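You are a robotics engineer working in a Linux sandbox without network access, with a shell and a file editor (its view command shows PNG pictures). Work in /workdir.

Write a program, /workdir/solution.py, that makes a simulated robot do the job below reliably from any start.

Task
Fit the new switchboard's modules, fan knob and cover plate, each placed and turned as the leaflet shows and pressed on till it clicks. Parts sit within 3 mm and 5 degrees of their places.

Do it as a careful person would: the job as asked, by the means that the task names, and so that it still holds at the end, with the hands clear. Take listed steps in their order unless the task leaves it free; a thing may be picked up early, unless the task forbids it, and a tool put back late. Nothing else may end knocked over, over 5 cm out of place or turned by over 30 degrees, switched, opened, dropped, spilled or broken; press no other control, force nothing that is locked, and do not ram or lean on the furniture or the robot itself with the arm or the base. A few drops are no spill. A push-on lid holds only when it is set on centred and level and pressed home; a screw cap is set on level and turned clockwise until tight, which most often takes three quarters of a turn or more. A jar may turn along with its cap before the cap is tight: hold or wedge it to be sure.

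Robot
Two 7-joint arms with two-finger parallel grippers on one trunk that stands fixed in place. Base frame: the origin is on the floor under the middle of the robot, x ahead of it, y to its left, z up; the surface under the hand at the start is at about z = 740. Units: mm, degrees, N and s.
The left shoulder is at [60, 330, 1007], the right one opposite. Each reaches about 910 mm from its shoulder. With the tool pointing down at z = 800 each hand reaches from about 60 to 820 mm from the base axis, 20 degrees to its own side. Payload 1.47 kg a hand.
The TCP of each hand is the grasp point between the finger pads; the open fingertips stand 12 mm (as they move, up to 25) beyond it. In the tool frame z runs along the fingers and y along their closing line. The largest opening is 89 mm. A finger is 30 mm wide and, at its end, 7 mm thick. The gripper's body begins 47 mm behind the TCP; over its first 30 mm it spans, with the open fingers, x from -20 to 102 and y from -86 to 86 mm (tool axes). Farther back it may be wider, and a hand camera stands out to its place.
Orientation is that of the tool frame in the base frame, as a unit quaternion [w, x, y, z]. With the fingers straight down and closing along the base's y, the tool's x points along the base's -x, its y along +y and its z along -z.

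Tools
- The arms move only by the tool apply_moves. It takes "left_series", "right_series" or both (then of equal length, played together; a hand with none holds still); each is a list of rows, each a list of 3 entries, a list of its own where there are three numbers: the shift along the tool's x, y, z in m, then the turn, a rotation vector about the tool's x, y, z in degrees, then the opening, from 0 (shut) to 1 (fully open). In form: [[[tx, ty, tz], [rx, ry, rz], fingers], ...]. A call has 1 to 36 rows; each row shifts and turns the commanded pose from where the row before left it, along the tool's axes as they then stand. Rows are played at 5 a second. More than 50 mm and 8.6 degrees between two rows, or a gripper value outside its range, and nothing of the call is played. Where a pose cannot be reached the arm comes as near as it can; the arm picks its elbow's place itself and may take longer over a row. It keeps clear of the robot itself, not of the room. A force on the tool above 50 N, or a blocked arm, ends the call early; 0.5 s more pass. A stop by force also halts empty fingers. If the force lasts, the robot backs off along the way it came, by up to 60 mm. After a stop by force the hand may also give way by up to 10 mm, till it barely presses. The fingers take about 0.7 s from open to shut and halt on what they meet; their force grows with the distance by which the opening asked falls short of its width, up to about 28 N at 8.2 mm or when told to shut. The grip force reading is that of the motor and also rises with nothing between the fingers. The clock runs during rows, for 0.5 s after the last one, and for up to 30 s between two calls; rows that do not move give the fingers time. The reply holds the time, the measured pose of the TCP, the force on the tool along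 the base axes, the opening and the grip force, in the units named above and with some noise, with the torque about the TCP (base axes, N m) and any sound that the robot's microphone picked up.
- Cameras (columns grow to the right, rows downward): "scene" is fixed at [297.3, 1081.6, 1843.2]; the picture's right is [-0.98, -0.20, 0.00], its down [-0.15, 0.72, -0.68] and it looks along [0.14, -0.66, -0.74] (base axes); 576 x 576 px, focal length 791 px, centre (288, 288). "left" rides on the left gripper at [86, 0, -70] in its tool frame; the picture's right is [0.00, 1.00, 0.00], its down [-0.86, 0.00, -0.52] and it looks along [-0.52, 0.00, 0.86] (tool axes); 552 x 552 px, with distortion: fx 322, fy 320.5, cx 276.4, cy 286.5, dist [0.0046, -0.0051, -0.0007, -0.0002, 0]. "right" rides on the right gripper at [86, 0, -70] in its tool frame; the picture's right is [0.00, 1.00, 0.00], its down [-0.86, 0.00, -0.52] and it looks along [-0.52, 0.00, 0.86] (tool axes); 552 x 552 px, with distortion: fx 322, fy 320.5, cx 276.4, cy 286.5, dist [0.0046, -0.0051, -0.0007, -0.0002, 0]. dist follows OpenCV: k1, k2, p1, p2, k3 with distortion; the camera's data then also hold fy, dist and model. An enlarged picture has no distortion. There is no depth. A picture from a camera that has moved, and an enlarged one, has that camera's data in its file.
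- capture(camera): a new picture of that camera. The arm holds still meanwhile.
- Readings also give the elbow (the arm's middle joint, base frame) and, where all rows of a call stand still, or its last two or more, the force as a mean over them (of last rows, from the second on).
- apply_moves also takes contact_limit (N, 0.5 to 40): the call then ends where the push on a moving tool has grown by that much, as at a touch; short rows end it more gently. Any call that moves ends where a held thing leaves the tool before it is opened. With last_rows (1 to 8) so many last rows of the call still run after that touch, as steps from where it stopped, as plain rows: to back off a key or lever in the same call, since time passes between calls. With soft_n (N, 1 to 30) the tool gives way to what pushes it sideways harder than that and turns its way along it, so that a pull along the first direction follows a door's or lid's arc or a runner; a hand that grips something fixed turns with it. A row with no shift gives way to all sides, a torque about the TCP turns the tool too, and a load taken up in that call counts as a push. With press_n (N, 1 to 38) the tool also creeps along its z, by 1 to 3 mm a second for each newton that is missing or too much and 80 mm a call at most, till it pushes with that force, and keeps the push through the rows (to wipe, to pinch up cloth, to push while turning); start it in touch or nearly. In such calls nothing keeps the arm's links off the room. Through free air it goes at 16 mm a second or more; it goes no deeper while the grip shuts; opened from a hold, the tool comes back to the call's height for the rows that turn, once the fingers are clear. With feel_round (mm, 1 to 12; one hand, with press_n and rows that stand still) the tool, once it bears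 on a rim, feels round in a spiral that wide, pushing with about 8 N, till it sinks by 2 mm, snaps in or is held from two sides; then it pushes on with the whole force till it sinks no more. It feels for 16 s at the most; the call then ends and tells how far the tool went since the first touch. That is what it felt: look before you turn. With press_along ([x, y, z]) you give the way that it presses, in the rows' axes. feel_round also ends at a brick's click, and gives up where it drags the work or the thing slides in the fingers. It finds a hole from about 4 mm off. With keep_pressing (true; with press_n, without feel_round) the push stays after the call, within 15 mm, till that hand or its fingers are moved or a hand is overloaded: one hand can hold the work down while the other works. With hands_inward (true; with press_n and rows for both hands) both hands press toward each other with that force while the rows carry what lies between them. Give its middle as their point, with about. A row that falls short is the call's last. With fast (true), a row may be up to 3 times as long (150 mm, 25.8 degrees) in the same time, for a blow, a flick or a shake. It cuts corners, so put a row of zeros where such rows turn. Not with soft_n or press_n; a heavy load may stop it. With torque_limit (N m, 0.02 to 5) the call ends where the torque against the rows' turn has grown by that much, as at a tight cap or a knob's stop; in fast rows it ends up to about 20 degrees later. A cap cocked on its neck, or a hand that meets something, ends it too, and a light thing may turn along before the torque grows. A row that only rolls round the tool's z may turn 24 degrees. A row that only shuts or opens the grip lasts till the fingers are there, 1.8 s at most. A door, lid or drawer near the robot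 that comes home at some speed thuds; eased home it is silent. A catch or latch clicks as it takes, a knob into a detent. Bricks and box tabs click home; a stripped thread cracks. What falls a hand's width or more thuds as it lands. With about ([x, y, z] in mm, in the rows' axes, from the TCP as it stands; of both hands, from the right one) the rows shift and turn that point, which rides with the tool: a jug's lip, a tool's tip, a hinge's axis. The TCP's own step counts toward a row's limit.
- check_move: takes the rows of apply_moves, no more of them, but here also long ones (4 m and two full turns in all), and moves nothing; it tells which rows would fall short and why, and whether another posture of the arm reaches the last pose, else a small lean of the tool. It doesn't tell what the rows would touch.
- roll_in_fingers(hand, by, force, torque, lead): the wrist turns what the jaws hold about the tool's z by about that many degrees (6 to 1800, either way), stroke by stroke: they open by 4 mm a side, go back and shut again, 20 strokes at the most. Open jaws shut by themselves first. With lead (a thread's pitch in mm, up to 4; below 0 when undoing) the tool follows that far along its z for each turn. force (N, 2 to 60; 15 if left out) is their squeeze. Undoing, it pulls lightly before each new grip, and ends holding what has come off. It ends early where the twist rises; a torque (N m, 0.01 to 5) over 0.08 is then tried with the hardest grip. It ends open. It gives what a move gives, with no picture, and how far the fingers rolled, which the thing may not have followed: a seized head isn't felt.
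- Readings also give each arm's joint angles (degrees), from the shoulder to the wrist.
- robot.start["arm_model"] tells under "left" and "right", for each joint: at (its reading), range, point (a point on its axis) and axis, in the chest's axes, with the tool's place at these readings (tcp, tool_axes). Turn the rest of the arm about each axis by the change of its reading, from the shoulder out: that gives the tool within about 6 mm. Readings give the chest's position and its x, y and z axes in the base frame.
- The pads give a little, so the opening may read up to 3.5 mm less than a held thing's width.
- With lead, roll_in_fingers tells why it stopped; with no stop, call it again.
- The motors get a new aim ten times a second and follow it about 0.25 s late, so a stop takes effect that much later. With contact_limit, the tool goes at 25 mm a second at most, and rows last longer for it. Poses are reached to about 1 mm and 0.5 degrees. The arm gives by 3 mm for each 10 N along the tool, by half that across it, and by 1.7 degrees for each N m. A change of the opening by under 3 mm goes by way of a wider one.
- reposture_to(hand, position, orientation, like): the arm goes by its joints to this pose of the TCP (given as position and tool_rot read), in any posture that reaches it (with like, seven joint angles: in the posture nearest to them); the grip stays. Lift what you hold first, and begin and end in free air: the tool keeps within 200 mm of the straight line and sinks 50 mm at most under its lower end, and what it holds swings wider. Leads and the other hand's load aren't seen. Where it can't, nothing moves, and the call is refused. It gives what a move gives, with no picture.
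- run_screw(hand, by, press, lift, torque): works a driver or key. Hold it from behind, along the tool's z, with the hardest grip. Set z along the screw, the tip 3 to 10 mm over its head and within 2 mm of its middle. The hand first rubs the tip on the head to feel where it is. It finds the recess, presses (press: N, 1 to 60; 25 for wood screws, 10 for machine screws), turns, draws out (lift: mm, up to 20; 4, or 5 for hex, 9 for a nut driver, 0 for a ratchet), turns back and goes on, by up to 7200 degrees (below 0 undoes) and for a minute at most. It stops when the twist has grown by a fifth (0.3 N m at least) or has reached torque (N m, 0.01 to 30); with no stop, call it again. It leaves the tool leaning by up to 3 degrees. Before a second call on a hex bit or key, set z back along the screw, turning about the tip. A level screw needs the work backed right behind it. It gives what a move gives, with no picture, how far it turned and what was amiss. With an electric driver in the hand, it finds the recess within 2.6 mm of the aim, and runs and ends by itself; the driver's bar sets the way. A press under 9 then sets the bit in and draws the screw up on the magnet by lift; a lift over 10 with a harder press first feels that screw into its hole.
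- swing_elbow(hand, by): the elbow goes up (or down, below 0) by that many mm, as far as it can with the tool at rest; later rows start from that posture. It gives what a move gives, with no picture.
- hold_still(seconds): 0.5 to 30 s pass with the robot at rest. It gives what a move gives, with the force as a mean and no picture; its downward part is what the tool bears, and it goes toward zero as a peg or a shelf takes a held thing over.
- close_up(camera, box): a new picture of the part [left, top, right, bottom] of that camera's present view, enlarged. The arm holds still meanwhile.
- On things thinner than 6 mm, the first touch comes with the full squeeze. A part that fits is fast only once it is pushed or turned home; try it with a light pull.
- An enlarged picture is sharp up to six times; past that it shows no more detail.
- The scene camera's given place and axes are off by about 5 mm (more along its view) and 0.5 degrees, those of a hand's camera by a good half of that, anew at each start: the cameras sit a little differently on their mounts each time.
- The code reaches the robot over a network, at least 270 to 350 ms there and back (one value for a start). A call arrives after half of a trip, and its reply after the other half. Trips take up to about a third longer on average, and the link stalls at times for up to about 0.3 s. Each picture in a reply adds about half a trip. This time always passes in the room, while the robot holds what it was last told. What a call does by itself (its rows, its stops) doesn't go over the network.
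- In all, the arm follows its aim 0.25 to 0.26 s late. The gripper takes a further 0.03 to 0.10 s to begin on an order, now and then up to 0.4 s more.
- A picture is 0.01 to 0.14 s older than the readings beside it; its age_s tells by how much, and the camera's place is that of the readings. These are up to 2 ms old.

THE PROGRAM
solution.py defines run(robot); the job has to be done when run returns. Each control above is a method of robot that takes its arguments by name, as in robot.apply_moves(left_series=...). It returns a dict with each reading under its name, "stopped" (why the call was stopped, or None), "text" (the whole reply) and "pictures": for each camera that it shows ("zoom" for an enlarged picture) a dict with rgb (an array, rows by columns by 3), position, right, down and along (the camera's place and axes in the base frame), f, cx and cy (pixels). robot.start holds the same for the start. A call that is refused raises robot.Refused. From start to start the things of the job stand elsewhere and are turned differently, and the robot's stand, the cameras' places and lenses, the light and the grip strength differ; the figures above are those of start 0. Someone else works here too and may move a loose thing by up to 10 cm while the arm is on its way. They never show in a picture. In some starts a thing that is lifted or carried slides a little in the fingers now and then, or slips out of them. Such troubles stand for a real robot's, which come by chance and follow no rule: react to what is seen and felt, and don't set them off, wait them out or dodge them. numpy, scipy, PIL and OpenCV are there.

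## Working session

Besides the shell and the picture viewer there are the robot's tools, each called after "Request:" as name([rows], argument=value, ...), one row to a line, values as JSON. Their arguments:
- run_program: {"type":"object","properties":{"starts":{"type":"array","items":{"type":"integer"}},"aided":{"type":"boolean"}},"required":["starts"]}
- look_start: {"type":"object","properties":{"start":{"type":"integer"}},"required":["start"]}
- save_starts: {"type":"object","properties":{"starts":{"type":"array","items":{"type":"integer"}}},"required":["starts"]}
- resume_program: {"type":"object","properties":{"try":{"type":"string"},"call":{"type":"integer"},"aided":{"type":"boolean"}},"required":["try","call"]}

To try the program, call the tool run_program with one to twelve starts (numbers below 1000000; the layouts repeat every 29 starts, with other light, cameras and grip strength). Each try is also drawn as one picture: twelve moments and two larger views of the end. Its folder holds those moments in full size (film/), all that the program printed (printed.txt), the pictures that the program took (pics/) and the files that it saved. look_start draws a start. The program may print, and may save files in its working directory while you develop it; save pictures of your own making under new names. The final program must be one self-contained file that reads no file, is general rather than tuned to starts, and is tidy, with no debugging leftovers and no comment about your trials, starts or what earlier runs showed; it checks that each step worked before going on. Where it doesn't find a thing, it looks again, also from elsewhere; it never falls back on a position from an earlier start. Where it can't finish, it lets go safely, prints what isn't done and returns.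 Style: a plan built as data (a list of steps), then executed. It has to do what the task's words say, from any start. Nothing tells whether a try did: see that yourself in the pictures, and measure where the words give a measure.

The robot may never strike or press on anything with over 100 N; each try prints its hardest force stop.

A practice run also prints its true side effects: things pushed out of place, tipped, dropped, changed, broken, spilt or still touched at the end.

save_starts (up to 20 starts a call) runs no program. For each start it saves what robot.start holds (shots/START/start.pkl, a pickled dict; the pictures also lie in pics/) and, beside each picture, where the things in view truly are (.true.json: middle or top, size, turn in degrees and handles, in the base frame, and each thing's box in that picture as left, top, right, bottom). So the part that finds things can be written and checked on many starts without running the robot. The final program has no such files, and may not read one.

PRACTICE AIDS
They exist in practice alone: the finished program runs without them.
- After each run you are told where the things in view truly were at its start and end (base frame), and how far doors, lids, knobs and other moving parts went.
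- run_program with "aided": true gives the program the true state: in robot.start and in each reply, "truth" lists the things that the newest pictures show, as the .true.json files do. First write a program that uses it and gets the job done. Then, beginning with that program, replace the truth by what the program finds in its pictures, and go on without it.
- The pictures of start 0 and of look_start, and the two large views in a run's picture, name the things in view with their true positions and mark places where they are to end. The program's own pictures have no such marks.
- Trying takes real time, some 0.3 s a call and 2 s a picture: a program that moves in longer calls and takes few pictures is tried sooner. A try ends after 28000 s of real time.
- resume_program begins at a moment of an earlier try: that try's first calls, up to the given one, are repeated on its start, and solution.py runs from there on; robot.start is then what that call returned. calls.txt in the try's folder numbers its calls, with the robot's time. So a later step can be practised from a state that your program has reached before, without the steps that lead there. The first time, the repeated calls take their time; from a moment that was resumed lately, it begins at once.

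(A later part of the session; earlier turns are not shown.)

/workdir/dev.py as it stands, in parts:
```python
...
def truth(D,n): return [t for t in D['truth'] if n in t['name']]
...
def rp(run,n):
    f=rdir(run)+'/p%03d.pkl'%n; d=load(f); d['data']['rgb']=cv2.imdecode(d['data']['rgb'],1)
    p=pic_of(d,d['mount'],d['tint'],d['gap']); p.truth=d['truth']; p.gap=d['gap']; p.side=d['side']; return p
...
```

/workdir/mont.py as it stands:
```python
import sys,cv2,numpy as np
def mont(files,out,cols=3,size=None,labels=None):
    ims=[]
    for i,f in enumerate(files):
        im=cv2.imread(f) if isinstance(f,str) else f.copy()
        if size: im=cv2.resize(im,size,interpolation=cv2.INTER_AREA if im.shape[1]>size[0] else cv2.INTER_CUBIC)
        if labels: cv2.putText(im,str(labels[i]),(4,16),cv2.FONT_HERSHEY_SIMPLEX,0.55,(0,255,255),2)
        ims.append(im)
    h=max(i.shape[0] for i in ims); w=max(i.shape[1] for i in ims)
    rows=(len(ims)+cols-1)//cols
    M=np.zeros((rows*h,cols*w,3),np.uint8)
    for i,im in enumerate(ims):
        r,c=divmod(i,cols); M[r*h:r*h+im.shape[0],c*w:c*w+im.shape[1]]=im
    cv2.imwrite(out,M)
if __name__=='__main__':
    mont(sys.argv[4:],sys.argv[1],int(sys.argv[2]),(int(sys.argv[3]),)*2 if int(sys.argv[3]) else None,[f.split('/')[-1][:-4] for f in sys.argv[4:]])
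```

```bash
cd /workdir; cat dev.py; cat lg; cat tmp/x4.py; ls runs | tail -15
```

```text
import glob,pickle,json,sys
exec(''.join(open(f).read() for f in sorted(glob.glob('/workdir/src/*.py'))).replace('    return Thing(kind, fit.pose) if fit.support > 0.6 and (sh','    identify.last = sorted(judged, key=lambda entry: -entry[0])\n    return Thing(kind, fit.pose) if fit.support > 0.6 and (sh').replace('    return Thing(kind, fit.pose, astray=True)','    examine.last = sorted(judged, key=lambda entry: -entry[0])\n    return Thing(kind, fit.pose, astray=True)'))
from mont import mont
np.set_printoptions(suppress=True,precision=2,linewidth=170)
def load(f): return pickle.load(open(f,'rb'))
def hand_pose_of(d):
    M=np.eye(4); M[:3,:3]=Rotation.from_matrix(np.stack([d['right'],d['down'],d['along']],1)).as_matrix(); M[:3,3]=d['position']; return M@inverse(CAMERA_ON_TOOL)
def overlay(pic,shape,at,im=None,col=(0,255,0),k=1,hidden_by=()):
    if im is None: im=cv2.resize(pic.data['rgb'][:,:,::-1],None,fx=k,fy=k,interpolation=cv2.INTER_CUBIC).copy()
    e=outline(pic,shape,at,1.0,hidden_by)
    for p in pic.project(e.points): cv2.circle(im,tuple(((p*k-.5)*16).astype(int)),16,col,-1,shift=4)
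    return im
import time
def pic_of(d,mount=np.zeros(6),tint=np.ones(3),gap=88.7): return Picture(d['data'],d['hand'],mount,tint,placed(finger_solids(gap)+[PALM],d['hand']))
def sets(): return [(f.split('/')[1][9:],load(f)) for f in sorted(glob.glob('runs/01[56]_*/data.pkl'))]
def truth(D,n): return [t for t in D['truth'] if n in t['name']]
def looks_img(p):
    L=p.looks; im=L[...,0:1]*np.array([255,255,255])+L[...,1:2]*np.array([90,90,90])+L[...,2:3]*np.array([0,0,255])+L[...,3:4]*np.array([0,220,220])+p.ground[...,1:]*np.array([120,0,0])+p.ground[...,:1]*np.array([0,25,60])
    im=im*p.clear[...,None]+(1-p.clear[...,None])*np.array([0,70,0]); return np.clip(im,0,255).astype(np.uint8)
def rp(run,n):
    f=rdir(run)+'/p%03d.pkl'%n; d=load(f); d['data']['rgb']=cv2.imdecode(d['data']['rgb'],1)
    p=pic_of(d,d['mount'],d['tint'],d['gap']); p.truth=d['truth']; p.gap=d['gap']; p.side=d['side']; return p
def ra(run,n,name): return load(rdir(run)+'/a%03d_%s.pkl'%(n,name))
def rdir(run): return (glob.glob('runs/'+run) or sorted(glob.glob('runs/'+run+'*')))[0]
def calls(run,name): return [int(f.split('/')[-1][1:4]) for f in sorted(glob.glob(rdir(run)+'/a*_%s.pkl'%name))]
def runs(*pre): return [d.split('/')[1] for p in pre for d in sorted(glob.glob('runs/%s*'%p))]
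def bgr(p): return p.data['rgb'][:,:,::-1].copy()
def sheet(ims,cols,size=400,out='tmp/o.png'):
    ims=[cv2.resize(i,(size,size),interpolation=cv2.INTER_AREA) for i in ims]
    while len(ims)%cols: ims.append(ims[0]*0)
    cv2.imwrite(out,np.vstack([np.hstack(ims[i:i+cols]) for i in range(0,len(ims),cols)]))
#!/bin/bash
# lg RUN_startS fromcall tocall
awk -v a=${2:-0} -v b=${3:-99999} '{ if ($1+0>0 && $2 ~ /^[0-9]+\.[0-9]$/) c=$1+0; if (c>=a && c<=b && $0 !~ /^\.\.\.\./) print }' $(ls -d /workdir/runs/$1 2>/dev/null || ls -d /workdir/runs/$1* | head -1)/printed.txt | sed -e 's/  */ /g' -e 's/\[ /[/g' | cut -c1-${4:-200}
import random
def show(h,*names):
    h.look(); _log('   TRUTH',[(t['name'][:5],t['centre'],t['yaw'],t['tilt']) for t in _S['truth'] if any(n in t['name'] for n in names)])
def force(h):
    h.reply=h.listen(h.robot.hold_still(seconds=0.5)); return np.array(h.reply[h.side+'_contact_force'])
def shots(job,point,tag):
    b=job.bench
    for hand in job.nearest_hands(point):
        hand.opening=FULL_OPENING
        options=list(viewpoints(hand,point,230,b.obstacles(),range(-75,76,25),(5,20,35,50))); P=[]
        while options and len(P)<3:
            nov=[min([apart(tool_pose(a),p.hand_pose)[1] for p in P] or [-abs(hand.twist(a))]) for a in options]
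            if job.travel(hand,options.pop(int(np.argmax(nov)))): P.append(hand.look_at(point,130 if tag=='box' else 75))
        if P:
            _state(job,None); _log('SHOTS',tag,[p.n for p in P]); return P
def run(robot):
    _instrument(robot)
    try: exp(robot)
    except Exception: traceback.print_exc(file=__import__('sys').stdout)
    print(('.'*99+'\n')*26)
def exp(robot):
    job=Job(robot); job.get_ready(); b=job.bench; rnd=random.Random(int(b.box[0,3]*1000))
    for k in (3,4): job.carry_out(PLAN[k])
    step=PLAN[10]; job.tried=[]
    while True:
        thing,grip,at,seat=job.choose(step)
        if not job.take(thing,grip): continue
        if seat: job.set_into(step,at); break
        job.set_down(at)
    hand=grip.hand; g=grip.aim_for(thing.pose); top=carry(thing.pose,(0,0,15))
    def press(lean,f,st=2):
        aim=hand.unwound(aim_with((-14 if lean else 0,0,fingertip(0)),top,g[3],lean)); n=len(job.sounds)
        if not hand.comfortable(raised(aim,26),5): return None
        hand.opening=0
        if not job.travel(hand,raised(aim,22)): return None
        hand.open_to(0); hand.move(raised(aim,9),step=3,touch=3); hand.move(raised(aim,-2-f),step=st,touch=f)
        _log('PRESS lean',lean,'F',f,'step',st,'above %.1f'%(hand.measured[2,3]-aim[2]),job.sounds[n:]); hand.move(raised(aim,22)); return ' '.join(job.sounds[n:])
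    def pull(by):
        hand.opening=grip.width+10; job.travel(hand,raised(g,25)); hand.open_to(hand.opening); hand.move(raised(g,1.5),step=3,touch=4); n=len(job.sounds); hand.open_to(0)
        for k in range(2,by+2):
            hand.move(raised(g,k+.5)); _log('PULL',k,'%.1f'%(hand.measured[2,3]-g[2]),force(hand),hand.gap,job.sounds[n:]); n=len(job.sounds)
        show(hand,'knob','regul'); hand.open_to(grip.width+8); job.rise(hand,25); show(hand,'knob','regul')
    first=rnd.choice([(25,8),(35,8),(45,8),(25,3,1),(35,3,1),(45,3,1)])
    s=press(*first)
    if s is None: s=press(35,8)
    for a in ((15,14),(25,8),(25,14),(35,14),(45,14)):
        if 'pop' in (s or ''): break
        s=press(*a)
    pull(7)
    for a in ((25,3,1),(25,8),(25,14)):
        press(*a)
        if job.clicks()>=3: break
    _log('CLICKS',job.clicks()); show(hand,'knob','regul')
    b.things.remove(thing); b.done.append(step)
    # drops
    for k,where in ((0,'table'),(5,'table'),(8,'table'),(7,'box'),(1,'box'),(9,'box')):
        try:
            things=[t for t in b.things if t.kind==PLAN[k].kind and t.upright]
            if not things: continue
            t=things[0]; cost,gr=min(grips(list(job.hands.values()),t,b.obstacles()),key=lambda o:o[0])
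            if not job.take(t,gr): continue
            h=gr.hand
            for _ in range(12):
                a=h.aim.copy()
                if where=='box': a[:3]=carry(b.box,(rnd.uniform(-100,100),rnd.uniform(-60,60),rnd.uniform(55,75))); a[3]+=rnd.uniform(-40,40)
                else: a[:3]=(rnd.uniform(580,740),rnd.uniform(-380,-160),b.table+rnd.uniform(80,125))
                a=h.unwound(a)
                if h.comfortable(a,15) and job.travel(h,a): break
            h.opening=gr.width+14; h.move(h.aim+(rnd.uniform(-15,15),rnd.uniform(-40,40),0,0,0),step=14)
            job.grip=job.load=None; b.things.remove(t); job.rise(h,40); pt=np.r_[a[:2],b.table+15]
            if where=='table':
                job.view(h,pt,380); h.look(); T=[u for u in _S['truth'] if t.kind in u['name']]
                pt=np.array(min(T,key=lambda u:np.linalg.norm(u['centre']-pt))['centre'])+(rnd.uniform(-8,8),rnd.uniform(-8,8),0)
            shots(job,b.box[:3,3] if where=='box' else pt,where)
            T=[u for u in _S['truth'] if t.kind in u['name']]
            u=min(T,key=lambda u:np.linalg.norm(u['centre']-pt)); _log('DROPPED',t.kind,where,'from',a.round(),u['centre'],u['yaw'],u['tilt'])
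            b.things.append(Thing('regulator',pose(np.array(u['centre'])-(0,0,16))))
        except Exception as e: _log('EXC',repr(e)); job.free_hand()
    job.withdraw()
023_start80
023_start83
023_start85
024_start204
024_start205
024_start207
024_start208
024_start212
024_start214
024_start216
024_start218
024_start221
024_start223
024_start224
024_start227
```

```bash
cd /workdir; grep -n "pop" runs/024*/printed.txt | head -20; cat tmp/s1.py
```

```text
runs/024_start207/printed.txt:183:292  578.8    SOUND heard: pop
runs/024_start207/printed.txt:184:292  578.8    move l stop to [785.5 141.6 823.3   4.5  12. ] off [ 0.3  0.1  7.7 -0.1 -0.3] F [-1.1 -1.   0. ] gap 44.4 heard: pop 
runs/024_start227/printed.txt:217:320  600.3    SOUND heard: pop
runs/024_start227/printed.txt:218:320  600.3    move r stop to [657.   -7.  824.6  92.   -0. ] off [-0.7  0.1 10.5  0.2  0. ] F [ 0.5 -1.8  0.7] gap 44.4 heard: pop 
import re,glob,sys
import numpy as np
def arr(s): return np.array([float(x) for x in s.split()])
for f in sorted(g for p in sys.argv[1:] for g in glob.glob('runs/%s_*/printed.txt'%p)):
    L=open(f).read().splitlines(); cur=None
    for i,l in enumerate(L):
        if 'STEP' in l: step=l.split()[3]
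        if ' plan ' in l and ' seat ' in l:
            m=re.search(r'plan (\w+) .*(left|right) w(\d+) pick \[(.*?)\] place \[(.*?)\] seat d(\d+)',l); cur=m
        if 'box p' in l and 'err' in l: be=re.search(r'err \[(.*?)\] y(\S+)',l)
        if 'inhand' in l: ie=re.search(r'err \[(.*?)\] y(\S+) tilt(\d+)',l)
        if 'settled' in l and cur:
            z=arr(cur[5])[2]; s=[]
            for k in L[i+1:i+6]:
                if 'move' in k:
                    m=re.search(r'move \w (\w+) to \[(.*?)\] off \[(.*?)\] F \[(.*?)\]',k); to,off,F=arr(m[2]),arr(m[3]),arr(m[4])
                    s.append('%s %.0f>%.1f F%.0f%s'%(m[1],to[2]-z,to[2]+off[2]-z,np.linalg.norm(F),' POP' if 'pop' in k else ''))
                elif 'SOUND' not in k: break
            bad=len(s)>1 or 'stop' in s[0] or abs(wrapy:=((float(ie[2])+90)%180-90))>2 or int(ie[3])>2
            if bad or 'all' in sys.argv: print(f[14:17],step,cur[1][:5],cur[2][0],'w'+cur[3],'d'+cur[6],'lean',int(arr(cur[4])[4]),'|',' ; '.join(s),'| miss',(arr(be[1])-arr(ie[1])).round(1),'yaw %.1f tilt %s'%((float(ie[2])+90)%180-90,ie[3]))
```

```bash
cd /workdir; ./lg 024_start207 240 330 220; echo; ./lg 024_start227 290 340 220
```

```text
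242 471.3 plan socket [520. -116. 739.2] y60.0 t0.0 left w44 pick [520. -115. 780. -120. 12.] place [752. 139. 814. 5. 12.] seat d8 [-13. -38. -11. 146. -1. 58. -22.]
245 476.5 identify p42 [520. -116. 739.] socket [521.2 -115.2 739.2] y60.3 t0.0 socket w678 sh0.87 sup1.00 | err [0.2 0.8 -0.8] y0.3 tilt0
246 482.2 move l ok to [521.7 -114.4 779.8 -119.7 12. ] off [1.3 0.5 -1.7 -0.1 0. ] F [-0.6 0.4 -0.5] gap 59.2 
247 484.1 grip 0 gap 44.4 
252 495.4 box p43 [733.6 102.8 793.5] y-175.4 t0.3 sup0.99 | err [0.6 -0.1 -0.5] y-0.4 tilt0
252 495.4 inhand | err [-0.6 -0.4 -1.4] y-0.3 tilt0
253 497.9 move l ok to [751.5 138.8 839.9 4.6 12. ] off [-1.6 0.4 1. 0.2 0.3] F [-0.7 -0.4 -0.8] gap 44.4 
254 498.9 settled [-0.5 0.2 -0. ]
255 501.6 move l ok to [751.5 138.8 822.9 4.6 12. ] off [-0.3 -0.5 0.1 -0.3 -0.4] F [-0.2 0.7 -0.2] gap 44.4 
256 502.8 grip 51 gap 50.4 
257 504.0 press socket
260 506.6 grip 0 gap 0.0 
261 510.9 SOUND heard: snap
261 510.9 move l stop to [760.4 139.6 820.7 4.6 15. ] off [0.4 -0.3 10.3 0.1 -0. ] F [-0.6 0. 1.5] gap 0.0 heard: snap 
262 512.1 STEP 6 indicator
265 519.4 plan indicator [771.8 -423.7 739. ] y-125.1 t0.0 right w21 pick [771. -423. 781. -35. 12.] place [687. -61. 781. 60. 12.] RELAY d8 [1. -40. -21. 145. -11. 60. -13.]
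268 523.1 identify p44 [772. -424. 739.] indicator [771.8 -423.8 738.9] y54.8 t0.0 indicator w379 sh0.82 sup1.00 | err [-0.2 0.2 -1.1] y-0.2 tilt0
269 528.7 move r ok to [770.8 -423.1 781.1 -35.2 12. ] off [0.8 1.4 -0.3 0.2 0.1] F [1. -0.5 0.5] gap 37.1 
270 530.4 grip 0 gap 22.0 
274 541.1 move r ok to [687.3 -61.3 796.8 60. 12. ] off [-0.8 -0. 0.5 0.2 0.1] F [0.2 0.8 -0.3] gap 22.0 
275 543.9 move r ok to [687.3 -61.3 778.8 60. 12. ] off [0.7 1.5 1.7 -0.3 0.2] F [-0.4 -0.7 1.3] gap 22.0 
276 545.2 grip 28 gap 28.0 
280 550.8 plan indicator [688. -60. 739.2] y-30.0 t0.0 left w44 pick [687. -60. 780. -30. 12.] place [786. 142. 814. 5. 12.] seat d8 [8. -42. -28. 145. -16. 60. -9.]
283 556.2 identify p45 [688. -60. 739.] indicator [688.4 -58.8 739.2] y149.4 t0.0 indicator w427 sh0.78 sup0.99 | err [-0.6 0.2 -0.8] y0.4 tilt0
284 562.0 move l ok to [687.7 -58.3 779.9 -30.6 12. ] off [0.2 0.7 -0.4 0.1 -0.4] F [0.7 0. 0.4] gap 59.1 
285 563.8 grip 0 gap 44.4 
289 572.1 box p46 [732.9 102.8 793.1] y-175.5 t0.0 sup0.94 | err [-1. -0.2 -0.9] y-0.5 tilt0
289 572.1 inhand | err [-0.8 -0.1 -1. ] y-179.5 tilt1
290 575.4 move l ok to [785.5 141.6 840.3 4.5 12. ] off [0.9 0.7 0.3 -0.1 0.2] F [0.2 -0.1 1.1] gap 44.4 
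291 576.4 settled [-0.1 0.4 -1.1]
292 578.8 SOUND heard: pop
292 578.8 move l stop to [785.5 141.6 823.3 4.5 12. ] off [0.3 0.1 7.7 -0.1 -0.3] F [-1.1 -1. 0. ] gap 44.4 heard: pop 
293 580.5 move l ok to [785.5 141.6 823.3 4.5 12. ] off [-0.3 0.1 2.7 0.1 0.1] F [-2.5 -1.8 3.7] gap 44.4 
294 582.1 grip 51 gap 50.5 
295 584.0 press indicator
298 587.5 grip 0 gap 0.2 
299 591.1 move l stop to [788.6 141.8 823.6 4.5 25. ] off [0.8 -0.8 15.8 0.1 -0. ] F [-0.8 -0.1 1.3] gap 0.2 
300 593.7 SOUND heard: snap
300 593.7 move l stop to [788.6 141.8 818.6 4.5 25. ] off [0.9 -1. 18.5 0.1 0.5] F [0. 0. -0.2] gap 0.2 heard: snap 
301 596.7 move l stop to [788.6 141.8 815.6 4.5 25. ] off [0.3 0.1 18.5 -0.1 -0. ] F [-1.5 -0.4 2. ] gap 0.2 
302 599.4 move l stop to [788.6 141.8 812.6 4.5 25. ] off [0.4 -0. 21.4 -0.1 -0. ] F [-0.4 1.1 2. ] gap 0.2 
303 600.6 LOOK FOR indicator [786.3 141.6 798.1]
306 603.6 box p47 [733.2 102.8 794.8] y-175.5 t0.1 sup0.93 | err [-0.8 -0.2 0.8] y-0.5 tilt0
318 622.4 in mouth [49, 50, 51] [-0.2 0.4 -1.1] y0.0 t0.0
Trying again: the indicator did not click home.
320 626.9 wound left [36. -58. -44. 142. -39. 72. 11.]
321 628.8 unwound left [-7. -39. -16. 145. -5. 59. -19.]
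321 628.8 press indicator
324 633.9 grip 0 gap 0.0 
325 638.5 move l stop to [788.9 141.8 825.3 4.5 25. ] off [0.5 1.7 8.6 0.2 0.1] F [0.1 0.5 1.2] gap 0.0 
326 640.7 move l stop to [788.9 141.8 820.3 4.5 25. ] off [0.5 1.6 13.5 0.2 0.1] F [-0.8 0. 1.8] gap 0.0 
327 643.3 move l stop to [788.9 141.8 817.3 4.5 25. ] off [0.6 1.4 16.5 -0.3 0.1] F [-1.7 0.3 2.5] gap 0.0 
328 646.0 move l stop to [788.9 141.8 814.3 4.5 25. ] off [0.8 1.4 19.5 -0.1 0.1] F [-1.5 -0.2 2. ] gap 0.0 
329 647.2 LOOK FOR indicator [786.8 141.3 798.7]

292 547.9 box p53 [691.4 4.9 793.7] y-88.0 t0.3 sup0.95 | err [-0.8 -0.1 -0.3] y0.0 tilt0
292 547.9 inhand | err [-0.4 1. -0.3] y-179.9 tilt0
293 550.4 move l ok to [654.9 59.8 839.1 -88. 0. ] off [-1. 1. 1.5 0.1 0.2] F [-0.1 0. 0.6] gap 44.3 
294 551.5 settled [-0.7 -0.3 0.7]
295 553.7 move l stop to [654.9 59.8 822.1 -88. 0. ] off [1.3 0.2 10.1 -0.4 -0.1] F [-0.2 0.6 0.3] gap 44.3 
296 555.9 move l ok to [654.9 59.8 822.1 -88. 0. ] off [-0. 1.7 3.4 0.2 -0.3] F [-0.3 4.6 4.8] gap 44.3 
297 557.6 grip 51 gap 50.4 
298 558.8 press indicator
301 561.7 grip 0 gap 0.0 
302 565.7 move l stop to [654.9 59.9 820.7 -88. 0. ] off [-0.9 0.6 14.2 0.2 0.3] F [0.8 -0.4 1.9] gap 0.0 
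303 568.2 SOUND heard: snap
303 568.2 move l stop to [654.9 59.9 815.7 -88. 0. ] off [0.2 0.7 14.3 -0.2 -0.1] F [-0.8 2. 1.5] gap 0.0 heard: snap 
304 569.6 STEP 7 power
306 574.8 wound left [-36. -38. 9. 145. 14. 60. -34.]
307 576.5 unwound left [-7. -39. -15. 145. -5. 59. -18.]
308 576.5 plan power [630.6 -374. 743.9] y164.6 t0.0 right w44 pick [631. -374. 784. -15. 0.] place [657. -8. 814. 92. -0.] seat d8 [-16. -38. -8. 145. 1. 59. -24.]
311 580.4 identify p54 [631. -374. 744.] power [630.6 -373.7 744.4] y164.4 t0.0 power w561 sh0.70 sup0.97 | err [-0.4 0.3 0.4] y-0.6 tilt0
312 586.5 move r ok to [630.6 -373.7 784.9 -15.6 -0. ] off [-1.1 0.2 -0. -0.2 0.1] F [0.1 0.1 0.8] gap 59.2 
313 588.5 grip 0 gap 44.4 
317 594.1 box p55 [691.1 6. 794.1] y-88.0 t0.3 sup0.94 | err [-1. 1.1 0.1] y0.0 tilt0
317 594.1 inhand | err [0.1 -1.5 0.6] y-0.1 tilt0
318 596.5 move r ok to [657. -7. 841.6 92. -0. ] off [-0.5 0.1 0.5 0.2 -0.3] F [1.2 -2.5 1.6] gap 44.4 
318 596.5 settled [-0.5 0.1 0.5]
319 598.1 move r stop to [657. -7. 824.6 92. -0. ] off [0.1 0. 17.5 0.2 0.1] F [-1.1 -0.5 0.9] gap 44.4 
320 600.3 SOUND heard: pop
320 600.3 move r stop to [657. -7. 824.6 92. -0. ] off [-0.7 0.1 10.5 0.2 0. ] F [0.5 -1.8 0.7] gap 44.4 heard: pop 
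324 603.0 box p56 [690.9 5.1 794.1] y-87.9 t0.2 sup0.91 | err [-1.2 0.1 0.1] y0.1 tilt0
324 603.0 inhand | err [-0.3 -0.4 0.5] y-0.2 tilt0
325 605.7 move r ok to [656.9 -6.8 841.7 92.1 -0. ] off [0.3 -0.3 0.1 0.2 -0.1] F [-0.6 -0.4 0. ] gap 44.4 
325 605.7 settled [0.3 -0.3 0.1]
326 607.7 move r stop to [656.9 -6.8 824.7 92.1 -0. ] off [-0.5 -0.1 10.4 0.2 -0.1] F [0. -0.3 -0.2] gap 44.4 
327 609.4 move r stop to [656.9 -6.8 824.7 92.1 -0. ] off [-0.2 -0.1 10.4 0.2 -0.1] F [-0.5 -0.5 1. ] gap 44.4 
331 612.0 box p57 [691.1 5.1 794.4] y-88.0 t0.4 sup0.95 | err [-1.1 0.1 0.4] y0.0 tilt0
331 612.0 inhand | err [-0.1 -0.5 0.2] y-0.4 tilt0
332 614.5 move r ok to [657.1 -9.2 842. 92. -0. ] off [0.2 -0.8 0.1 0.1 -0.2] F [0.1 0.5 0.3] gap 44.4 
332 614.5 settled [0.2 -0.8 0.1]
333 617.4 move r stop to [657.1 -9.2 825. 92. -0. ] off [0.8 -0.2 2.2 0.1 0.2] F [0.1 -0.1 1. ] gap 44.4 
334 618.7 grip 51 gap 50.4 
335 619.7 press power
338 623.2 grip 0 gap 0.0 
339 627.1 move r stop to [657. -7.4 821.3 92. 0. ] off [0.4 -0.5 13.6 -0.1 -0.1] F [-0.9 -0.4 1.7] gap 0.0 
340 629.8 SOUND heard: snap
340 629.8 move r stop to [657. -7.4 816.3 92. 0. ] off [0.9 -0.1 13.7 -0.1 -0. ] F [-0.2 -0.2 0.8] gap 0.0 heard: snap 
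```

```bash
cd /workdir; ./py tmp/s1.py 024 all | cut -c1-170
```

```text
204 0 rocke l w44 d8 lean 0 | stop 10>12.2 F2 | miss [-1.3 -2.8 -1.7] yaw -0.4 tilt 0
204 1 rocke l w44 d8 lean 0 | stop 11>13.5 F2 | miss [-0.2  0.7 -1.8] yaw -0.1 tilt 0
204 2 rocke l w44 d8 lean 0 | ok 10>10.8 F3 | miss [-0.4  0.8 -0.8] yaw -0.5 tilt 0
204 3 rocke l w44 d8 lean 0 | ok 11>13.9 F3 | miss [-0.2 -0.1  0.5] yaw 0.4 tilt 0
204 4 regul l w44 d8 lean -12 | stop 10>10.1 F2 | miss [-0.4  0.9  0. ] yaw 0.2 tilt 0
204 5 socke r w44 d8 lean 24 | stop 8>16.9 F1 ; stop 8>15.3 F1 | miss [ 1.1 -0.1 -0.1] yaw 0.3 tilt 0
204 5 socke r w44 d8 lean 24 | stop 8>17.8 F1 ; stop 8>17.9 F2 | miss [ 0.6 -0.7 -0.5] yaw -0.1 tilt 0
204 5 socke r w44 d8 lean 24 | ok 8>7.7 F1 | miss [ 0.6 -0.7 -0.6] yaw -0.2 tilt 0
204 6 indic l w44 d8 lean 12 | ok 11>13.5 F2 | miss [-1.  -0.3 -0.2] yaw -0.3 tilt 0
204 7 power r w44 d8 lean 24 | stop 10>10.6 F3 | miss [-0.1 -0.3 -0.7] yaw 0.5 tilt 0
204 8 blank l w44 d8 lean 0 | stop 11>13.4 F1 | miss [ 0.2 -0.2 -0.6] yaw -0.2 tilt 0
204 9 charg l w44 d8 lean 0 | ok 10>11.1 F3 | miss [-0.5  1.3 -0.8] yaw -0.6 tilt 0
204 10 knob l w26 d4 lean 12 | ok 6>5.2 F1 | miss [-0.3  0.9 -0.9] yaw -0.9 tilt 0
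204 11 cover l w23 d8 lean 0 | ok 14>13.1 F2 | miss [-0.6 -0.7  0.4] yaw -0.5 tilt 0
205 0 rocke l w44 d8 lean 24 | stop 10>13.5 F0 ; ok 10>12.8 F2 | miss [ 0.5  0.3 -1.2] yaw -0.5 tilt 1
205 1 rocke r w44 d8 lean 45 | stop 10>14.1 F2 ; ok 10>12.8 F4 | miss [-0.6  1.8 -1.5] yaw 0.0 tilt 0
205 2 rocke r w44 d8 lean 35 | ok 10>12.9 F3 | miss [ 0.8  0.  -0.3] yaw -0.5 tilt 0
205 3 rocke l w44 d8 lean 12 | stop 11>14.0 F1 | miss [1.  0.8 0.1] yaw 0.1 tilt 0
205 4 regul r w44 d8 lean 35 | ok 10>10.9 F2 | miss [ 0.5 -0.   0.3] yaw 0.4 tilt 0
205 5 socke r w44 d8 lean 12 | ok 11>10.2 F1 | miss [0.1 0.4 0. ] yaw 0.2 tilt 0
205 6 indic r w44 d8 lean 12 | stop 9>13.3 F2 ; ok 9>13.1 F5 | miss [ 0.8 -1.8 -0.1] yaw -0.3 tilt 1
205 7 power l w44 d8 lean 0 | stop 10>19.9 F2 ; ok 10>11.9 F4 | miss [ 0.7  1.9 -0.9] yaw -0.3 tilt 0
205 8 blank r w21 d8 lean 0 | ok 10>12.6 F4 | miss [ 0.4  0.6 -0.9] yaw -0.1 tilt 1
205 9 charg r w44 d8 lean 0 | ok 10>11.6 F4 | miss [ 0.2 -0.3  0.2] yaw 0.1 tilt 0
205 10 knob l w26 d4 lean 12 | stop 4>7.6 F1 ; ok 4>7.4 F5 | miss [1.5 0.9 0.1] yaw 0.4 tilt 0
205 11 cover l w23 d8 lean 0 | ok 14>14.5 F1 | miss [0.  0.1 1.1] yaw 0.1 tilt 1
207 0 rocke r w44 d8 lean 45 | stop 9>18.7 F1 ; stop 9>17.0 F0 | miss [ 0.1 -0.1 -0.1] yaw -0.6 tilt 0
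207 0 rocke r w44 d8 lean 45 | stop 9>18.2 F1 ; stop 9>18.3 F2 | miss [ 0.6 -0.1 -1.3] yaw -0.6 tilt 0
207 0 rocke r w44 d8 lean 45 | ok 9>9.0 F3 | miss [ 0.7 -0.4 -0.3] yaw -0.4 tilt 0
207 1 rocke l w44 d8 lean 12 | ok 11>14.1 F3 | miss [ 0.5  0.6 -0.3] yaw -0.5 tilt 0
207 2 rocke l w44 d8 lean 12 | stop 11>13.7 F1 | miss [ 1.3 -0.2  0.7] yaw 0.5 tilt 0
207 3 rocke l w44 d8 lean 12 | ok 10>12.2 F3 | miss [ 0.4 -0.3  0.1] yaw 0.5 tilt 1
207 4 regul r w44 d8 lean 12 | ok 11>11.2 F2 | miss [-1.4  0.3 -0.9] yaw -0.5 tilt 0
207 5 socke l w44 d8 lean 12 | ok 9>9.0 F1 | miss [1.2 0.3 0.9] yaw -0.3 tilt 0
207 6 indic l w44 d8 lean 12 | stop 9>17.0 F1 POP ; ok 9>12.0 F5 | miss [-0.2 -0.1  0.1] yaw 0.5 tilt 1
208 0 rocke l w44 d8 lean 0 | ok 12>12.2 F2 | miss [-0.8  0.  -0.8] yaw -0.5 tilt 0
208 1 rocke l w44 d8 lean 12 | ok 10>12.2 F3 | miss [0.2 0.2 0.1] yaw 0.3 tilt 0
208 2 rocke l w44 d8 lean 24 | stop 10>17.6 F2 ; ok 10>13.1 F7 | miss [ 0.5 -0.1 -0.1] yaw 0.3 tilt 0
208 3 rocke r w44 d8 lean 24 | stop 9>17.0 F2 ; ok 9>11.7 F3 | miss [-0.4 -0.3  0.5] yaw 0.1 tilt 0
208 4 regul l w44 d8 lean 0 | stop 11>20.2 F1 ; stop 11>20.0 F1 | miss [ 0.2  0.6 -0.3] yaw 0.0 tilt 0
208 4 regul l w44 d8 lean 0 | ok 11>12.4 F3 | miss [ 0.5  0.3 -0.3] yaw 0.2 tilt 0
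208 5 socke r w44 d8 lean 12 | stop 12>23.4 F1 ; stop 12>23.4 F1 | miss [-0.8  2.3 -3.3] yaw 0.2 tilt 4
208 5 socke r w44 d8 lean 12 | stop 11>23.8 F2 ; stop 11>23.5 F2 | miss [-0.7  1.6 -4. ] yaw -0.5 tilt 4
208 5 socke r w44 d8 lean 12 | stop 12>23.4 F1 ; stop 12>23.4 F1 | miss [ 0.   1.3 -3.8] yaw 0.1 tilt 4
208 5 socke r w44 d8 lean 12 | stop 12>23.5 F1 ; stop 12>23.5 F1 | miss [-0.5  1.5 -3.6] yaw 0.3 tilt 4
208 5 socke r w44 d8 lean 12 | stop 11>23.6 F2 ; stop 11>23.5 F3 | miss [-0.5  1.5 -4.3] yaw 0.4 tilt 4
208 5 socke r w44 d8 lean 12 | stop 11>23.8 F1 ; stop 11>23.8 F2 | miss [ 0.   1.3 -3.8] yaw 0.4 tilt 4
208 5 socke r w44 d8 lean 12 | ok 11>11.7 F2 | miss [-0.4  1.2 -4.3] yaw 0.2 tilt 4
208 6 indic l w44 d8 lean 0 | stop 10>22.5 F1 ; ok 10>11.8 F3 | miss [-0.3  0.6 -2.2] yaw 0.1 tilt 0
208 7 power l w44 d8 lean 0 | stop 9>19.1 F1 ; stop 9>11.0 F1 | miss [-0.5 -0.8  0.2] yaw 0.4 tilt 0
208 8 blank l w44 d8 lean 0 | stop 10>20.0 F1 ; stop 10>20.0 F1 | miss [ 0.3  1.7 -0.9] yaw 0.4 tilt 0
208 8 blank l w44 d8 lean 0 | stop 10>12.0 F1 | miss [-0.3  0.9 -0.7] yaw -0.1 tilt 0
208 9 charg l w44 d8 lean 0 | stop 9>10.8 F3 | miss [-0.2  1.7 -0.6] yaw -0.5 tilt 0
208 10 knob r w26 d4 lean 12 | ok 5>5.7 F2 | miss [-1.  -0.3 -1.8] yaw -0.2 tilt 1
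208 11 cover l w23 d8 lean 0 | ok 15>14.9 F1 | miss [-0.1 -0.3  0.8] yaw 0.4 tilt 0
212 0 rocke r w44 d8 lean 0 | ok 10>11.7 F3 | miss [-0.9 -0.8  0. ] yaw -0.1 tilt 0
212 1 rocke r w44 d8 lean 0 | stop 11>11.8 F1 | miss [-1.6  1.3 -0.3] yaw 0.0 tilt 0
212 2 rocke r w44 d8 lean 0 | ok 10>12.8 F4 | miss [ 0.  -0.4 -1. ] yaw -0.6 tilt 0
212 3 rocke r w44 d8 lean 0 | stop 11>13.7 F1 | miss [-0.2  0.9 -0.9] yaw -0.1 tilt 0
212 4 regul r w44 d8 lean 0 | ok 10>10.4 F1 | miss [-0.6  0.1 -0.3] yaw -0.1 tilt 1
212 5 socke r w44 d8 lean 0 | stop 11>19.2 F0 ; ok 11>11.2 F2 | miss [-0.7  0.7 -0.4] yaw 0.2 tilt 0
212 6 indic r w44 d8 lean 0 | ok 9>11.8 F3 | miss [-1.   0.7  0.4] yaw 0.2 tilt 0
212 7 power r w44 d8 lean 0 | stop 9>11.5 F1 | miss [-0.4 -0.2 -0.3] yaw 0.2 tilt 0
212 8 blank r w44 d8 lean 0 | stop 11>12.7 F2 | miss [ 0.   0.1 -0.3] yaw -0.1 tilt 0
212 9 charg r w44 d8 lean 0 | ok 11>12.9 F4 | miss [-1.3 -0.1  0.5] yaw 0.0 tilt 0
212 10 knob r w26 d8 lean 0 | ok 4>4.4 F1 | miss [-1.9  0.1 -1.3] yaw 0.1 tilt 0
212 11 cover l w23 d4 lean 0 | ok 11>10.9 F2 | miss [-0.5 -0.1  0.1] yaw 0.0 tilt 1
214 0 rocke l w44 d8 lean 0 | ok 10>11.0 F3 | miss [-0.6 -0.5 -1.8] yaw -0.5 tilt 0
214 1 rocke l w44 d8 lean 0 | stop 9>11.6 F2 | miss [-0.6  0.  -0.4] yaw 0.2 tilt 0
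214 2 rocke l w44 d8 lean 0 | stop 11>18.7 F1 ; ok 11>14.5 F6 | miss [0.2 0.2 0. ] yaw 0.4 tilt 0
214 3 rocke r w44 d8 lean 45 | ok 9>10.1 F2 | miss [ 0.  -0.1 -1. ] yaw -0.6 tilt 0
214 4 regul r w44 d8 lean 35 | ok 11>10.7 F1 | miss [-1.7  1.4  0.7] yaw 0.1 tilt 1
214 5 socke r w44 d8 lean 24 | ok 8>6.7 F2 | miss [-1.1 -0.7 -1.1] yaw 0.6 tilt 0
214 6 indic r w44 d8 lean 45 | ok 10>12.1 F4 | miss [-0.9 -0.6 -0.4] yaw -0.8 tilt 1
214 7 power l w44 d8 lean 0 | stop 10>20.2 F1 ; ok 10>11.5 F3 | miss [-0.7 -0.8 -0.3] yaw 0.4 tilt 0
214 8 blank r w21 d8 lean 12 | ok 11>14.1 F5 | miss [-0.5 -0.1  0.2] yaw 0.3 tilt 1
214 9 charg l w44 d8 lean 0 | stop 11>18.8 F2 ; ok 11>12.7 F3 | miss [0.3 0.4 1. ] yaw -0.5 tilt 0
214 10 knob r w26 d4 lean 24 | stop 3>7.1 F1 ; ok 3>4.0 F3 | miss [ 0.2  0.2 -0.9] yaw 0.2 tilt 0
214 11 cover l w23 d8 lean 0 | ok 16>16.5 F1 | miss [-0.1 -1.1  0.3] yaw 0.0 tilt 1
216 0 rocke l w21 d8 lean 12 | stop 9>19.2 F1 ; ok 9>10.5 F2 | miss [-1.7  1.3 -0.3] yaw 0.0 tilt 0
216 1 rocke r w44 d8 lean 35 | ok 10>11.0 F2 | miss [-0.8 -0.5 -0.3] yaw 0.0 tilt 0
216 2 rocke l w44 d8 lean 24 | stop 7>11.2 F1 ; ok 7>11.0 F4 | miss [ 0.9  1.  -0.7] yaw 0.0 tilt 0
216 3 rocke l w44 d8 lean 24 | stop 10>19.9 F1 ; ok 10>11.9 F4 | miss [ 0.3  0.8 -2.2] yaw -0.6 tilt 0
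216 4 regul r w44 d4 lean 12 | ok 16>17.5 F3 | miss [-1.   0.6  0.3] yaw 0.2 tilt 0
216 5 socke r w44 d8 lean 0 | ok 10>9.8 F1 | miss [-1.3 -0.3  0.4] yaw 0.3 tilt 0
216 6 indic r w21 d4 lean 24 | stop 12>15.6 F1 ; ok 12>11.2 F4 | miss [-0.3 -0.6  0.6] yaw 0.1 tilt 0
216 7 power r w21 d8 lean 0 | stop 13>21.4 F1 ; ok 13>14.1 F6 | miss [ 1.  -0.7 -3.5] yaw 0.1 tilt 0
216 8 blank r w44 d8 lean 0 | stop 10>13.7 F2 ; ok 10>13.4 F3 | miss [-0.5 -0.1  0.3] yaw -0.3 tilt 0
216 9 charg r w44 d8 lean 0 | stop 8>17.6 F0 ; ok 8>10.2 F2 | miss [-1.1  0.9  0.5] yaw -0.4 tilt 0
216 10 knob r w26 d4 lean 12 | stop 4>7.0 F2 | miss [0.9 1.6 0.6] yaw -0.1 tilt 0
216 11 cover l w23 d8 lean 0 | ok 12>13.1 F1 | miss [-0.1 -0.7 -4.6] yaw 0.1 tilt 0
218 0 rocke l w44 d8 lean 0 | stop 8>16.4 F0 ; ok 8>10.3 F3 | miss [ 0.1 -1.5 -0.3] yaw -0.9 tilt 0
218 1 rocke l w44 d8 lean 0 | ok 10>12.4 F3 | miss [ 0.4  0.2 -0.3] yaw -0.2 tilt 1
218 2 rocke r w44 d8 lean 45 | stop 8>17.1 F1 ; ok 8>10.7 F5 | miss [-0.7  0.7  0.1] yaw -0.3 tilt 0
218 3 rocke l w44 d8 lean 12 | stop 8>13.4 F1 ; ok 8>13.1 F6 | miss [ 0.7 -0.1 -0.3] yaw -0.2 tilt 0
218 4 regul r w44 d8 lean 45 | ok 9>8.8 F1 | miss [0.9 0.1 0.4] yaw -0.1 tilt 0
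218 5 socke r w44 d8 lean 12 | ok 11>13.2 F3 | miss [ 0.3 -0.3  0.4] yaw 1.1 tilt 0
218 6 indic r w44 d8 lean 24 | ok 10>12.6 F2 | miss [ 0.1 -1.   0.5] yaw -0.4 tilt 1
218 7 power r w21 d4 lean 12 | ok 13>13.8 F2 | miss [ 1.2 -1.3 -0.9] yaw -0.1 tilt 0
218 8 blank r w44 d8 lean 0 | stop 11>18.3 F0 ; ok 11>13.3 F4 | miss [ 0.6 -0.2 -0.7] yaw -0.5 tilt 0
218 9 charg r w44 d8 lean 0 | stop 11>18.5 F1 ; ok 11>13.7 F5 | miss [-0.1  1.   0. ] yaw 0.5 tilt 0
218 10 knob r w26 d4 lean 24 | ok 1>1.2 F2 | miss [-0.2 -0.4  0.5] yaw 0.2 tilt 0
218 11 cover l w23 d8 lean 0 | ok 15>14.4 F1 | miss [-0.7 -1.6  0.2] yaw 0.3 tilt 0
223 0 rocke l w44 d8 lean 0 | stop 10>19.0 F1 ; ok 10>12.2 F5 | miss [-0.2 -0.3 -0.3] yaw 0.9 tilt 0
223 1 rocke l w44 d8 lean 0 | ok 11>12.9 F4 | miss [0.7 0.6 0.9] yaw 0.3 tilt 0
223 2 rocke r w44 d8 lean 24 | ok 11>13.0 F3 | miss [-0.6 -0.5 -0.8] yaw 0.5 tilt 0
223 3 rocke l w44 d8 lean 0 | ok 10>12.4 F3 | miss [-0.6  0.3  0.6] yaw 0.1 tilt 0
223 4 regul l w44 d8 lean 0 | ok 11>12.4 F3 | miss [-0.3 -0.8 -0.1] yaw 0.3 tilt 1
223 5 socke r w44 d8 lean 12 | ok 8>8.0 F2 | miss [-0.3  0.3  0.1] yaw 0.3 tilt 0
223 6 indic r w44 d8 lean 12 | ok 10>12.5 F3 | miss [ 0.4 -0.3  0.3] yaw 0.3 tilt 0
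223 7 power l w44 d8 lean 0 | ok 13>13.9 F2 | miss [-0.8  0.3 -2.4] yaw 0.1 tilt 0
223 8 blank r w44 d8 lean 35 | stop 12>14.6 F1 | miss [0.  0.1 0. ] yaw -0.4 tilt 0
223 9 charg r w44 d8 lean 24 | ok 13>15.7 F4 | miss [ 0.3 -0.4  0.5] yaw 0.0 tilt 0
223 10 knob l w26 d8 lean 0 | ok 5>7.8 F2 | miss [-0.9  0.   0.7] yaw -0.8 tilt 0
223 11 cover l w23 d8 lean 0 | ok 14>12.1 F2 | miss [-0.3  0.3  0. ] yaw 0.1 tilt 0
224 0 rocke l w21 d8 lean 12 | ok 9>11.9 F3 | miss [-0.2 -0.2  0. ] yaw -0.2 tilt 0
224 1 rocke l w44 d8 lean 12 | stop 11>21.0 F1 ; ok 11>12.0 F4 | miss [-0.5  0.3 -2.4] yaw 0.6 tilt 2
224 2 rocke r w44 d8 lean 24 | ok 11>14.1 F4 | miss [0.1 0.  0. ] yaw 0.5 tilt 0
224 3 rocke r w44 d8 lean 24 | ok 9>12.5 F4 | miss [-0.4 -0.8 -1.6] yaw 0.6 tilt 0
224 4 regul r w44 d4 lean 12 | ok 14>14.3 F1 | miss [-0.4  0.4 -0.2] yaw 0.1 tilt 0
224 5 socke l w44 d8 lean 0 | stop 10>18.7 F1 ; stop 10>18.7 F1 | miss [ 0.8 -0.2  0. ] yaw -0.3 tilt 0
224 5 socke l w44 d8 lean 0 | stop 10>20.3 F1 ; stop 10>20.1 F0 | miss [ 1.2 -0.1 -0.5] yaw -0.2 tilt 0
224 5 socke l w44 d8 lean 0 | ok 10>9.5 F1 | miss [0.9 0.2 0. ] yaw -0.1 tilt 0
224 6 indic l w44 d8 lean 0 | stop 10>12.3 F2 | miss [ 0.3 -0.3  0.4] yaw -0.5 tilt 1
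224 7 power r w44 d8 lean 0 | stop 10>18.2 F2 ; ok 10>12.1 F5 | miss [ 0.4  0.  -0.5] yaw 0.0 tilt 0
224 8 blank r w44 d8 lean 0 | stop 12>21.4 F1 ; stop 12>21.4 F1 | miss [ 0.8  1.4 -0.8] yaw -0.2 tilt 0
224 8 blank r w44 d8 lean 0 | stop 12>21.3 F1 ; stop 12>21.3 F1 | miss [0.  0.7 0.4] yaw -0.3 tilt 0
224 8 blank r w44 d8 lean 0 | ok 12>13.9 F3 | miss [-0.2  1.2  0.3] yaw 0.1 tilt 0
224 9 charg r w44 d8 lean 0 | stop 11>15.5 F3 ; ok 11>14.7 F3 | miss [ 0.9 -0.1 -3.1] yaw 0.4 tilt 2
224 10 knob r w26 d4 lean 12 | ok 5>4.6 F2 | miss [-0.5 -0.8  0. ] yaw 14.4 tilt 4
224 11 cover l w23 d8 lean 0 | ok 14>13.9 F1 | miss [0.2 0.2 0.1] yaw 0.5 tilt 0
227 0 rocke r w21 d8 lean 24 | ok 8>11.6 F3 | miss [-0.5 -0.9 -2. ] yaw -0.1 tilt 0
227 1 rocke r w44 d8 lean 35 | stop 8>18.5 F1 ; stop 8>18.4 F1 | miss [-1.5  0.5 -0.1] yaw 0.0 tilt 0
227 1 rocke r w44 d8 lean 35 | ok 9>8.3 F2 | miss [-0.3  0.   0.6] yaw 0.0 tilt 0
227 2 rocke l w44 d8 lean 24 | stop 8>11.7 F1 ; ok 8>9.9 F4 | miss [-1.3 -0.8 -2.1] yaw 0.3 tilt 3
227 3 rocke r w44 d8 lean 24 | stop 10>14.5 F1 ; ok 10>11.6 F4 | miss [-1.1 -0.3 -2.4] yaw 0.1 tilt 3
227 4 regul r w44 d8 lean 12 | stop 12>21.4 F1 ; stop 12>21.5 F1 | miss [-1.   0.5 -0.2] yaw 0.1 tilt 0
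227 4 regul r w44 d8 lean 12 | stop 12>21.6 F2 ; stop 12>21.6 F2 | miss [-1.   0.4  0. ] yaw 0.1 tilt 0
227 4 regul r w44 d8 lean 12 | ok 12>12.2 F1 | miss [-1.   0.5  0.8] yaw 0.4 tilt 0
227 5 socke r w44 d8 lean 0 | stop 9>19.5 F1 ; stop 9>19.5 F1 | miss [-0.9  0.8 -0.6] yaw -0.1 tilt 0
227 5 socke r w44 d8 lean 0 | stop 10>19.3 F1 ; stop 10>19.4 F1 | miss [-0.9  0.3  0.3] yaw -0.1 tilt 0
227 5 socke r w44 d8 lean 0 | ok 10>9.6 F3 | miss [-1.2  1.   0. ] yaw 0.1 tilt 0
227 6 indic l w44 d8 lean 0 | stop 7>11.1 F0 ; stop 7>10.8 F2 | miss [-1.4 -1.2  0. ] yaw -0.2 tilt 0
227 6 indic l w44 d8 lean 0 | stop 7>17.2 F1 ; ok 7>10.5 F7 | miss [-0.4 -1.1  0. ] yaw 0.1 tilt 0
227 7 power r w44 d8 lean 0 | stop 11>28.1 F2 ; stop 11>21.1 F2 POP | miss [-1.1  2.6 -0.5] yaw -0.1 tilt 0
227 7 power r w44 d8 lean 0 | stop 11>21.1 F0 ; stop 11>21.1 F1 | miss [-0.9  0.5 -0.4] yaw -0.2 tilt 0
227 7 power r w44 d8 lean 0 | stop 11>13.2 F1 | miss [-1.   0.6  0.2] yaw -0.4 tilt 0
```

```bash
cd /workdir; cat > tmp/t1.py <<'E'
from dev import *
for run,ns in (('024_start207',(43,46,47,52)),('024_start227',(53,55,56,57,58))):
    for n in ns:
        p=rp(run,n); print(run,n,[(t['name'][:9],t['centre'],t['yaw'],t['tilt']) for t in p.truth if any(k in t['name'] for k in ('sock','indic','grid','power'))])
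print(p.truth[0])
E
./py tmp/t1.py; grep -c . runs/024_start207/calls.txt; sed -n 288,295p runs/024_start207/calls.txt | cut -c1-400
```

```text
024_start207 43 [('grid box', [733.0, 103.0, 767.0], -175.0, 0), ('indicator', [772.0, -424.0, 756.0], 55.0, 0), ('socket mo', [753.0, 141.0, 832.0], -175.0, 0), ('power mod', [741.0, -155.0, 760.0], -78.0, 0)]
024_start207 46 [('grid box', [734.0, 103.0, 767.0], -175.0, 0), ('indicator', [788.0, 140.0, 834.0], -176.0, 1), ('socket mo', [753.0, 139.0, 789.0], -175.0, 0), ('power mod', [741.0, -155.0, 760.0], -78.0, 0)]
024_start207 47 [('grid box', [734.0, 103.0, 767.0], -175.0, 0), ('indicator', [787.0, 141.0, 790.0], -176.0, 0), ('socket mo', [753.0, 139.0, 789.0], -176.0, 0), ('power mod', [741.0, -155.0, 760.0], -78.0, 0)]
024_start207 52 [('grid box', [734.0, 103.0, 767.0], -175.0, 0), ('indicator', [787.0, 141.0, 790.0], -176.0, 0), ('socket mo', [753.0, 139.0, 789.0], -176.0, 0), ('power mod', [741.0, -155.0, 760.0], -78.0, 0)]
024_start227 53 [('grid box', [692.0, 5.0, 767.0], -88.0, 0), ('indicator', [656.0, 58.0, 832.0], 92.0, 0), ('socket mo', [656.0, 26.0, 789.0], -88.0, 0), ('power mod', [631.0, -374.0, 760.0], 165.0, 0)]
024_start227 55 [('grid box', [692.0, 5.0, 767.0], -88.0, 0), ('indicator', [655.0, 59.0, 790.0], 92.0, 0), ('socket mo', [656.0, 26.0, 789.0], -88.0, 0), ('power mod', [655.0, -8.0, 830.0], -88.0, 0)]
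024_start227 56 [('grid box', [692.0, 5.0, 767.0], -88.0, 0), ('indicator', [655.0, 60.0, 790.0], 92.0, 0), ('socket mo', [656.0, 26.0, 789.0], -88.0, 0), ('power mod', [657.0, -6.0, 831.0], -88.0, 0)]
024_start227 57 [('grid box', [692.0, 5.0, 767.0], -88.0, 0), ('indicator', [655.0, 60.0, 790.0], 92.0, 0), ('socket mo', [656.0, 26.0, 790.0], -88.0, 0), ('power mod', [658.0, -7.0, 832.0], -88.0, 0)]
024_start227 58 [('grid box', [692.0, 5.0, 767.0], -88.0, 0), ('indicator', [656.0, 60.0, 790.0], 92.0, 0), ('socket mo', [656.0, 26.0, 790.0], -88.0, 0), ('power mod', [658.0, -8.0, 790.0], -88.0, 0)]
{'name': 'grid box', 'centre': [692.0, 5.0, 767.0], 'size': [290.0, 200.0, 54.0], 'yaw': -88.0, 'tilt': 0, 'foot_top_z': [740.0, 794.0]}
711
288 572.1 s apply_moves
289 572.4 s capture
290 575.4 s apply_moves
291 576.4 s apply_moves
292 578.8 s apply_moves
293 580.5 s apply_moves
294 582.1 s apply_moves
295 584.0 s apply_moves
```

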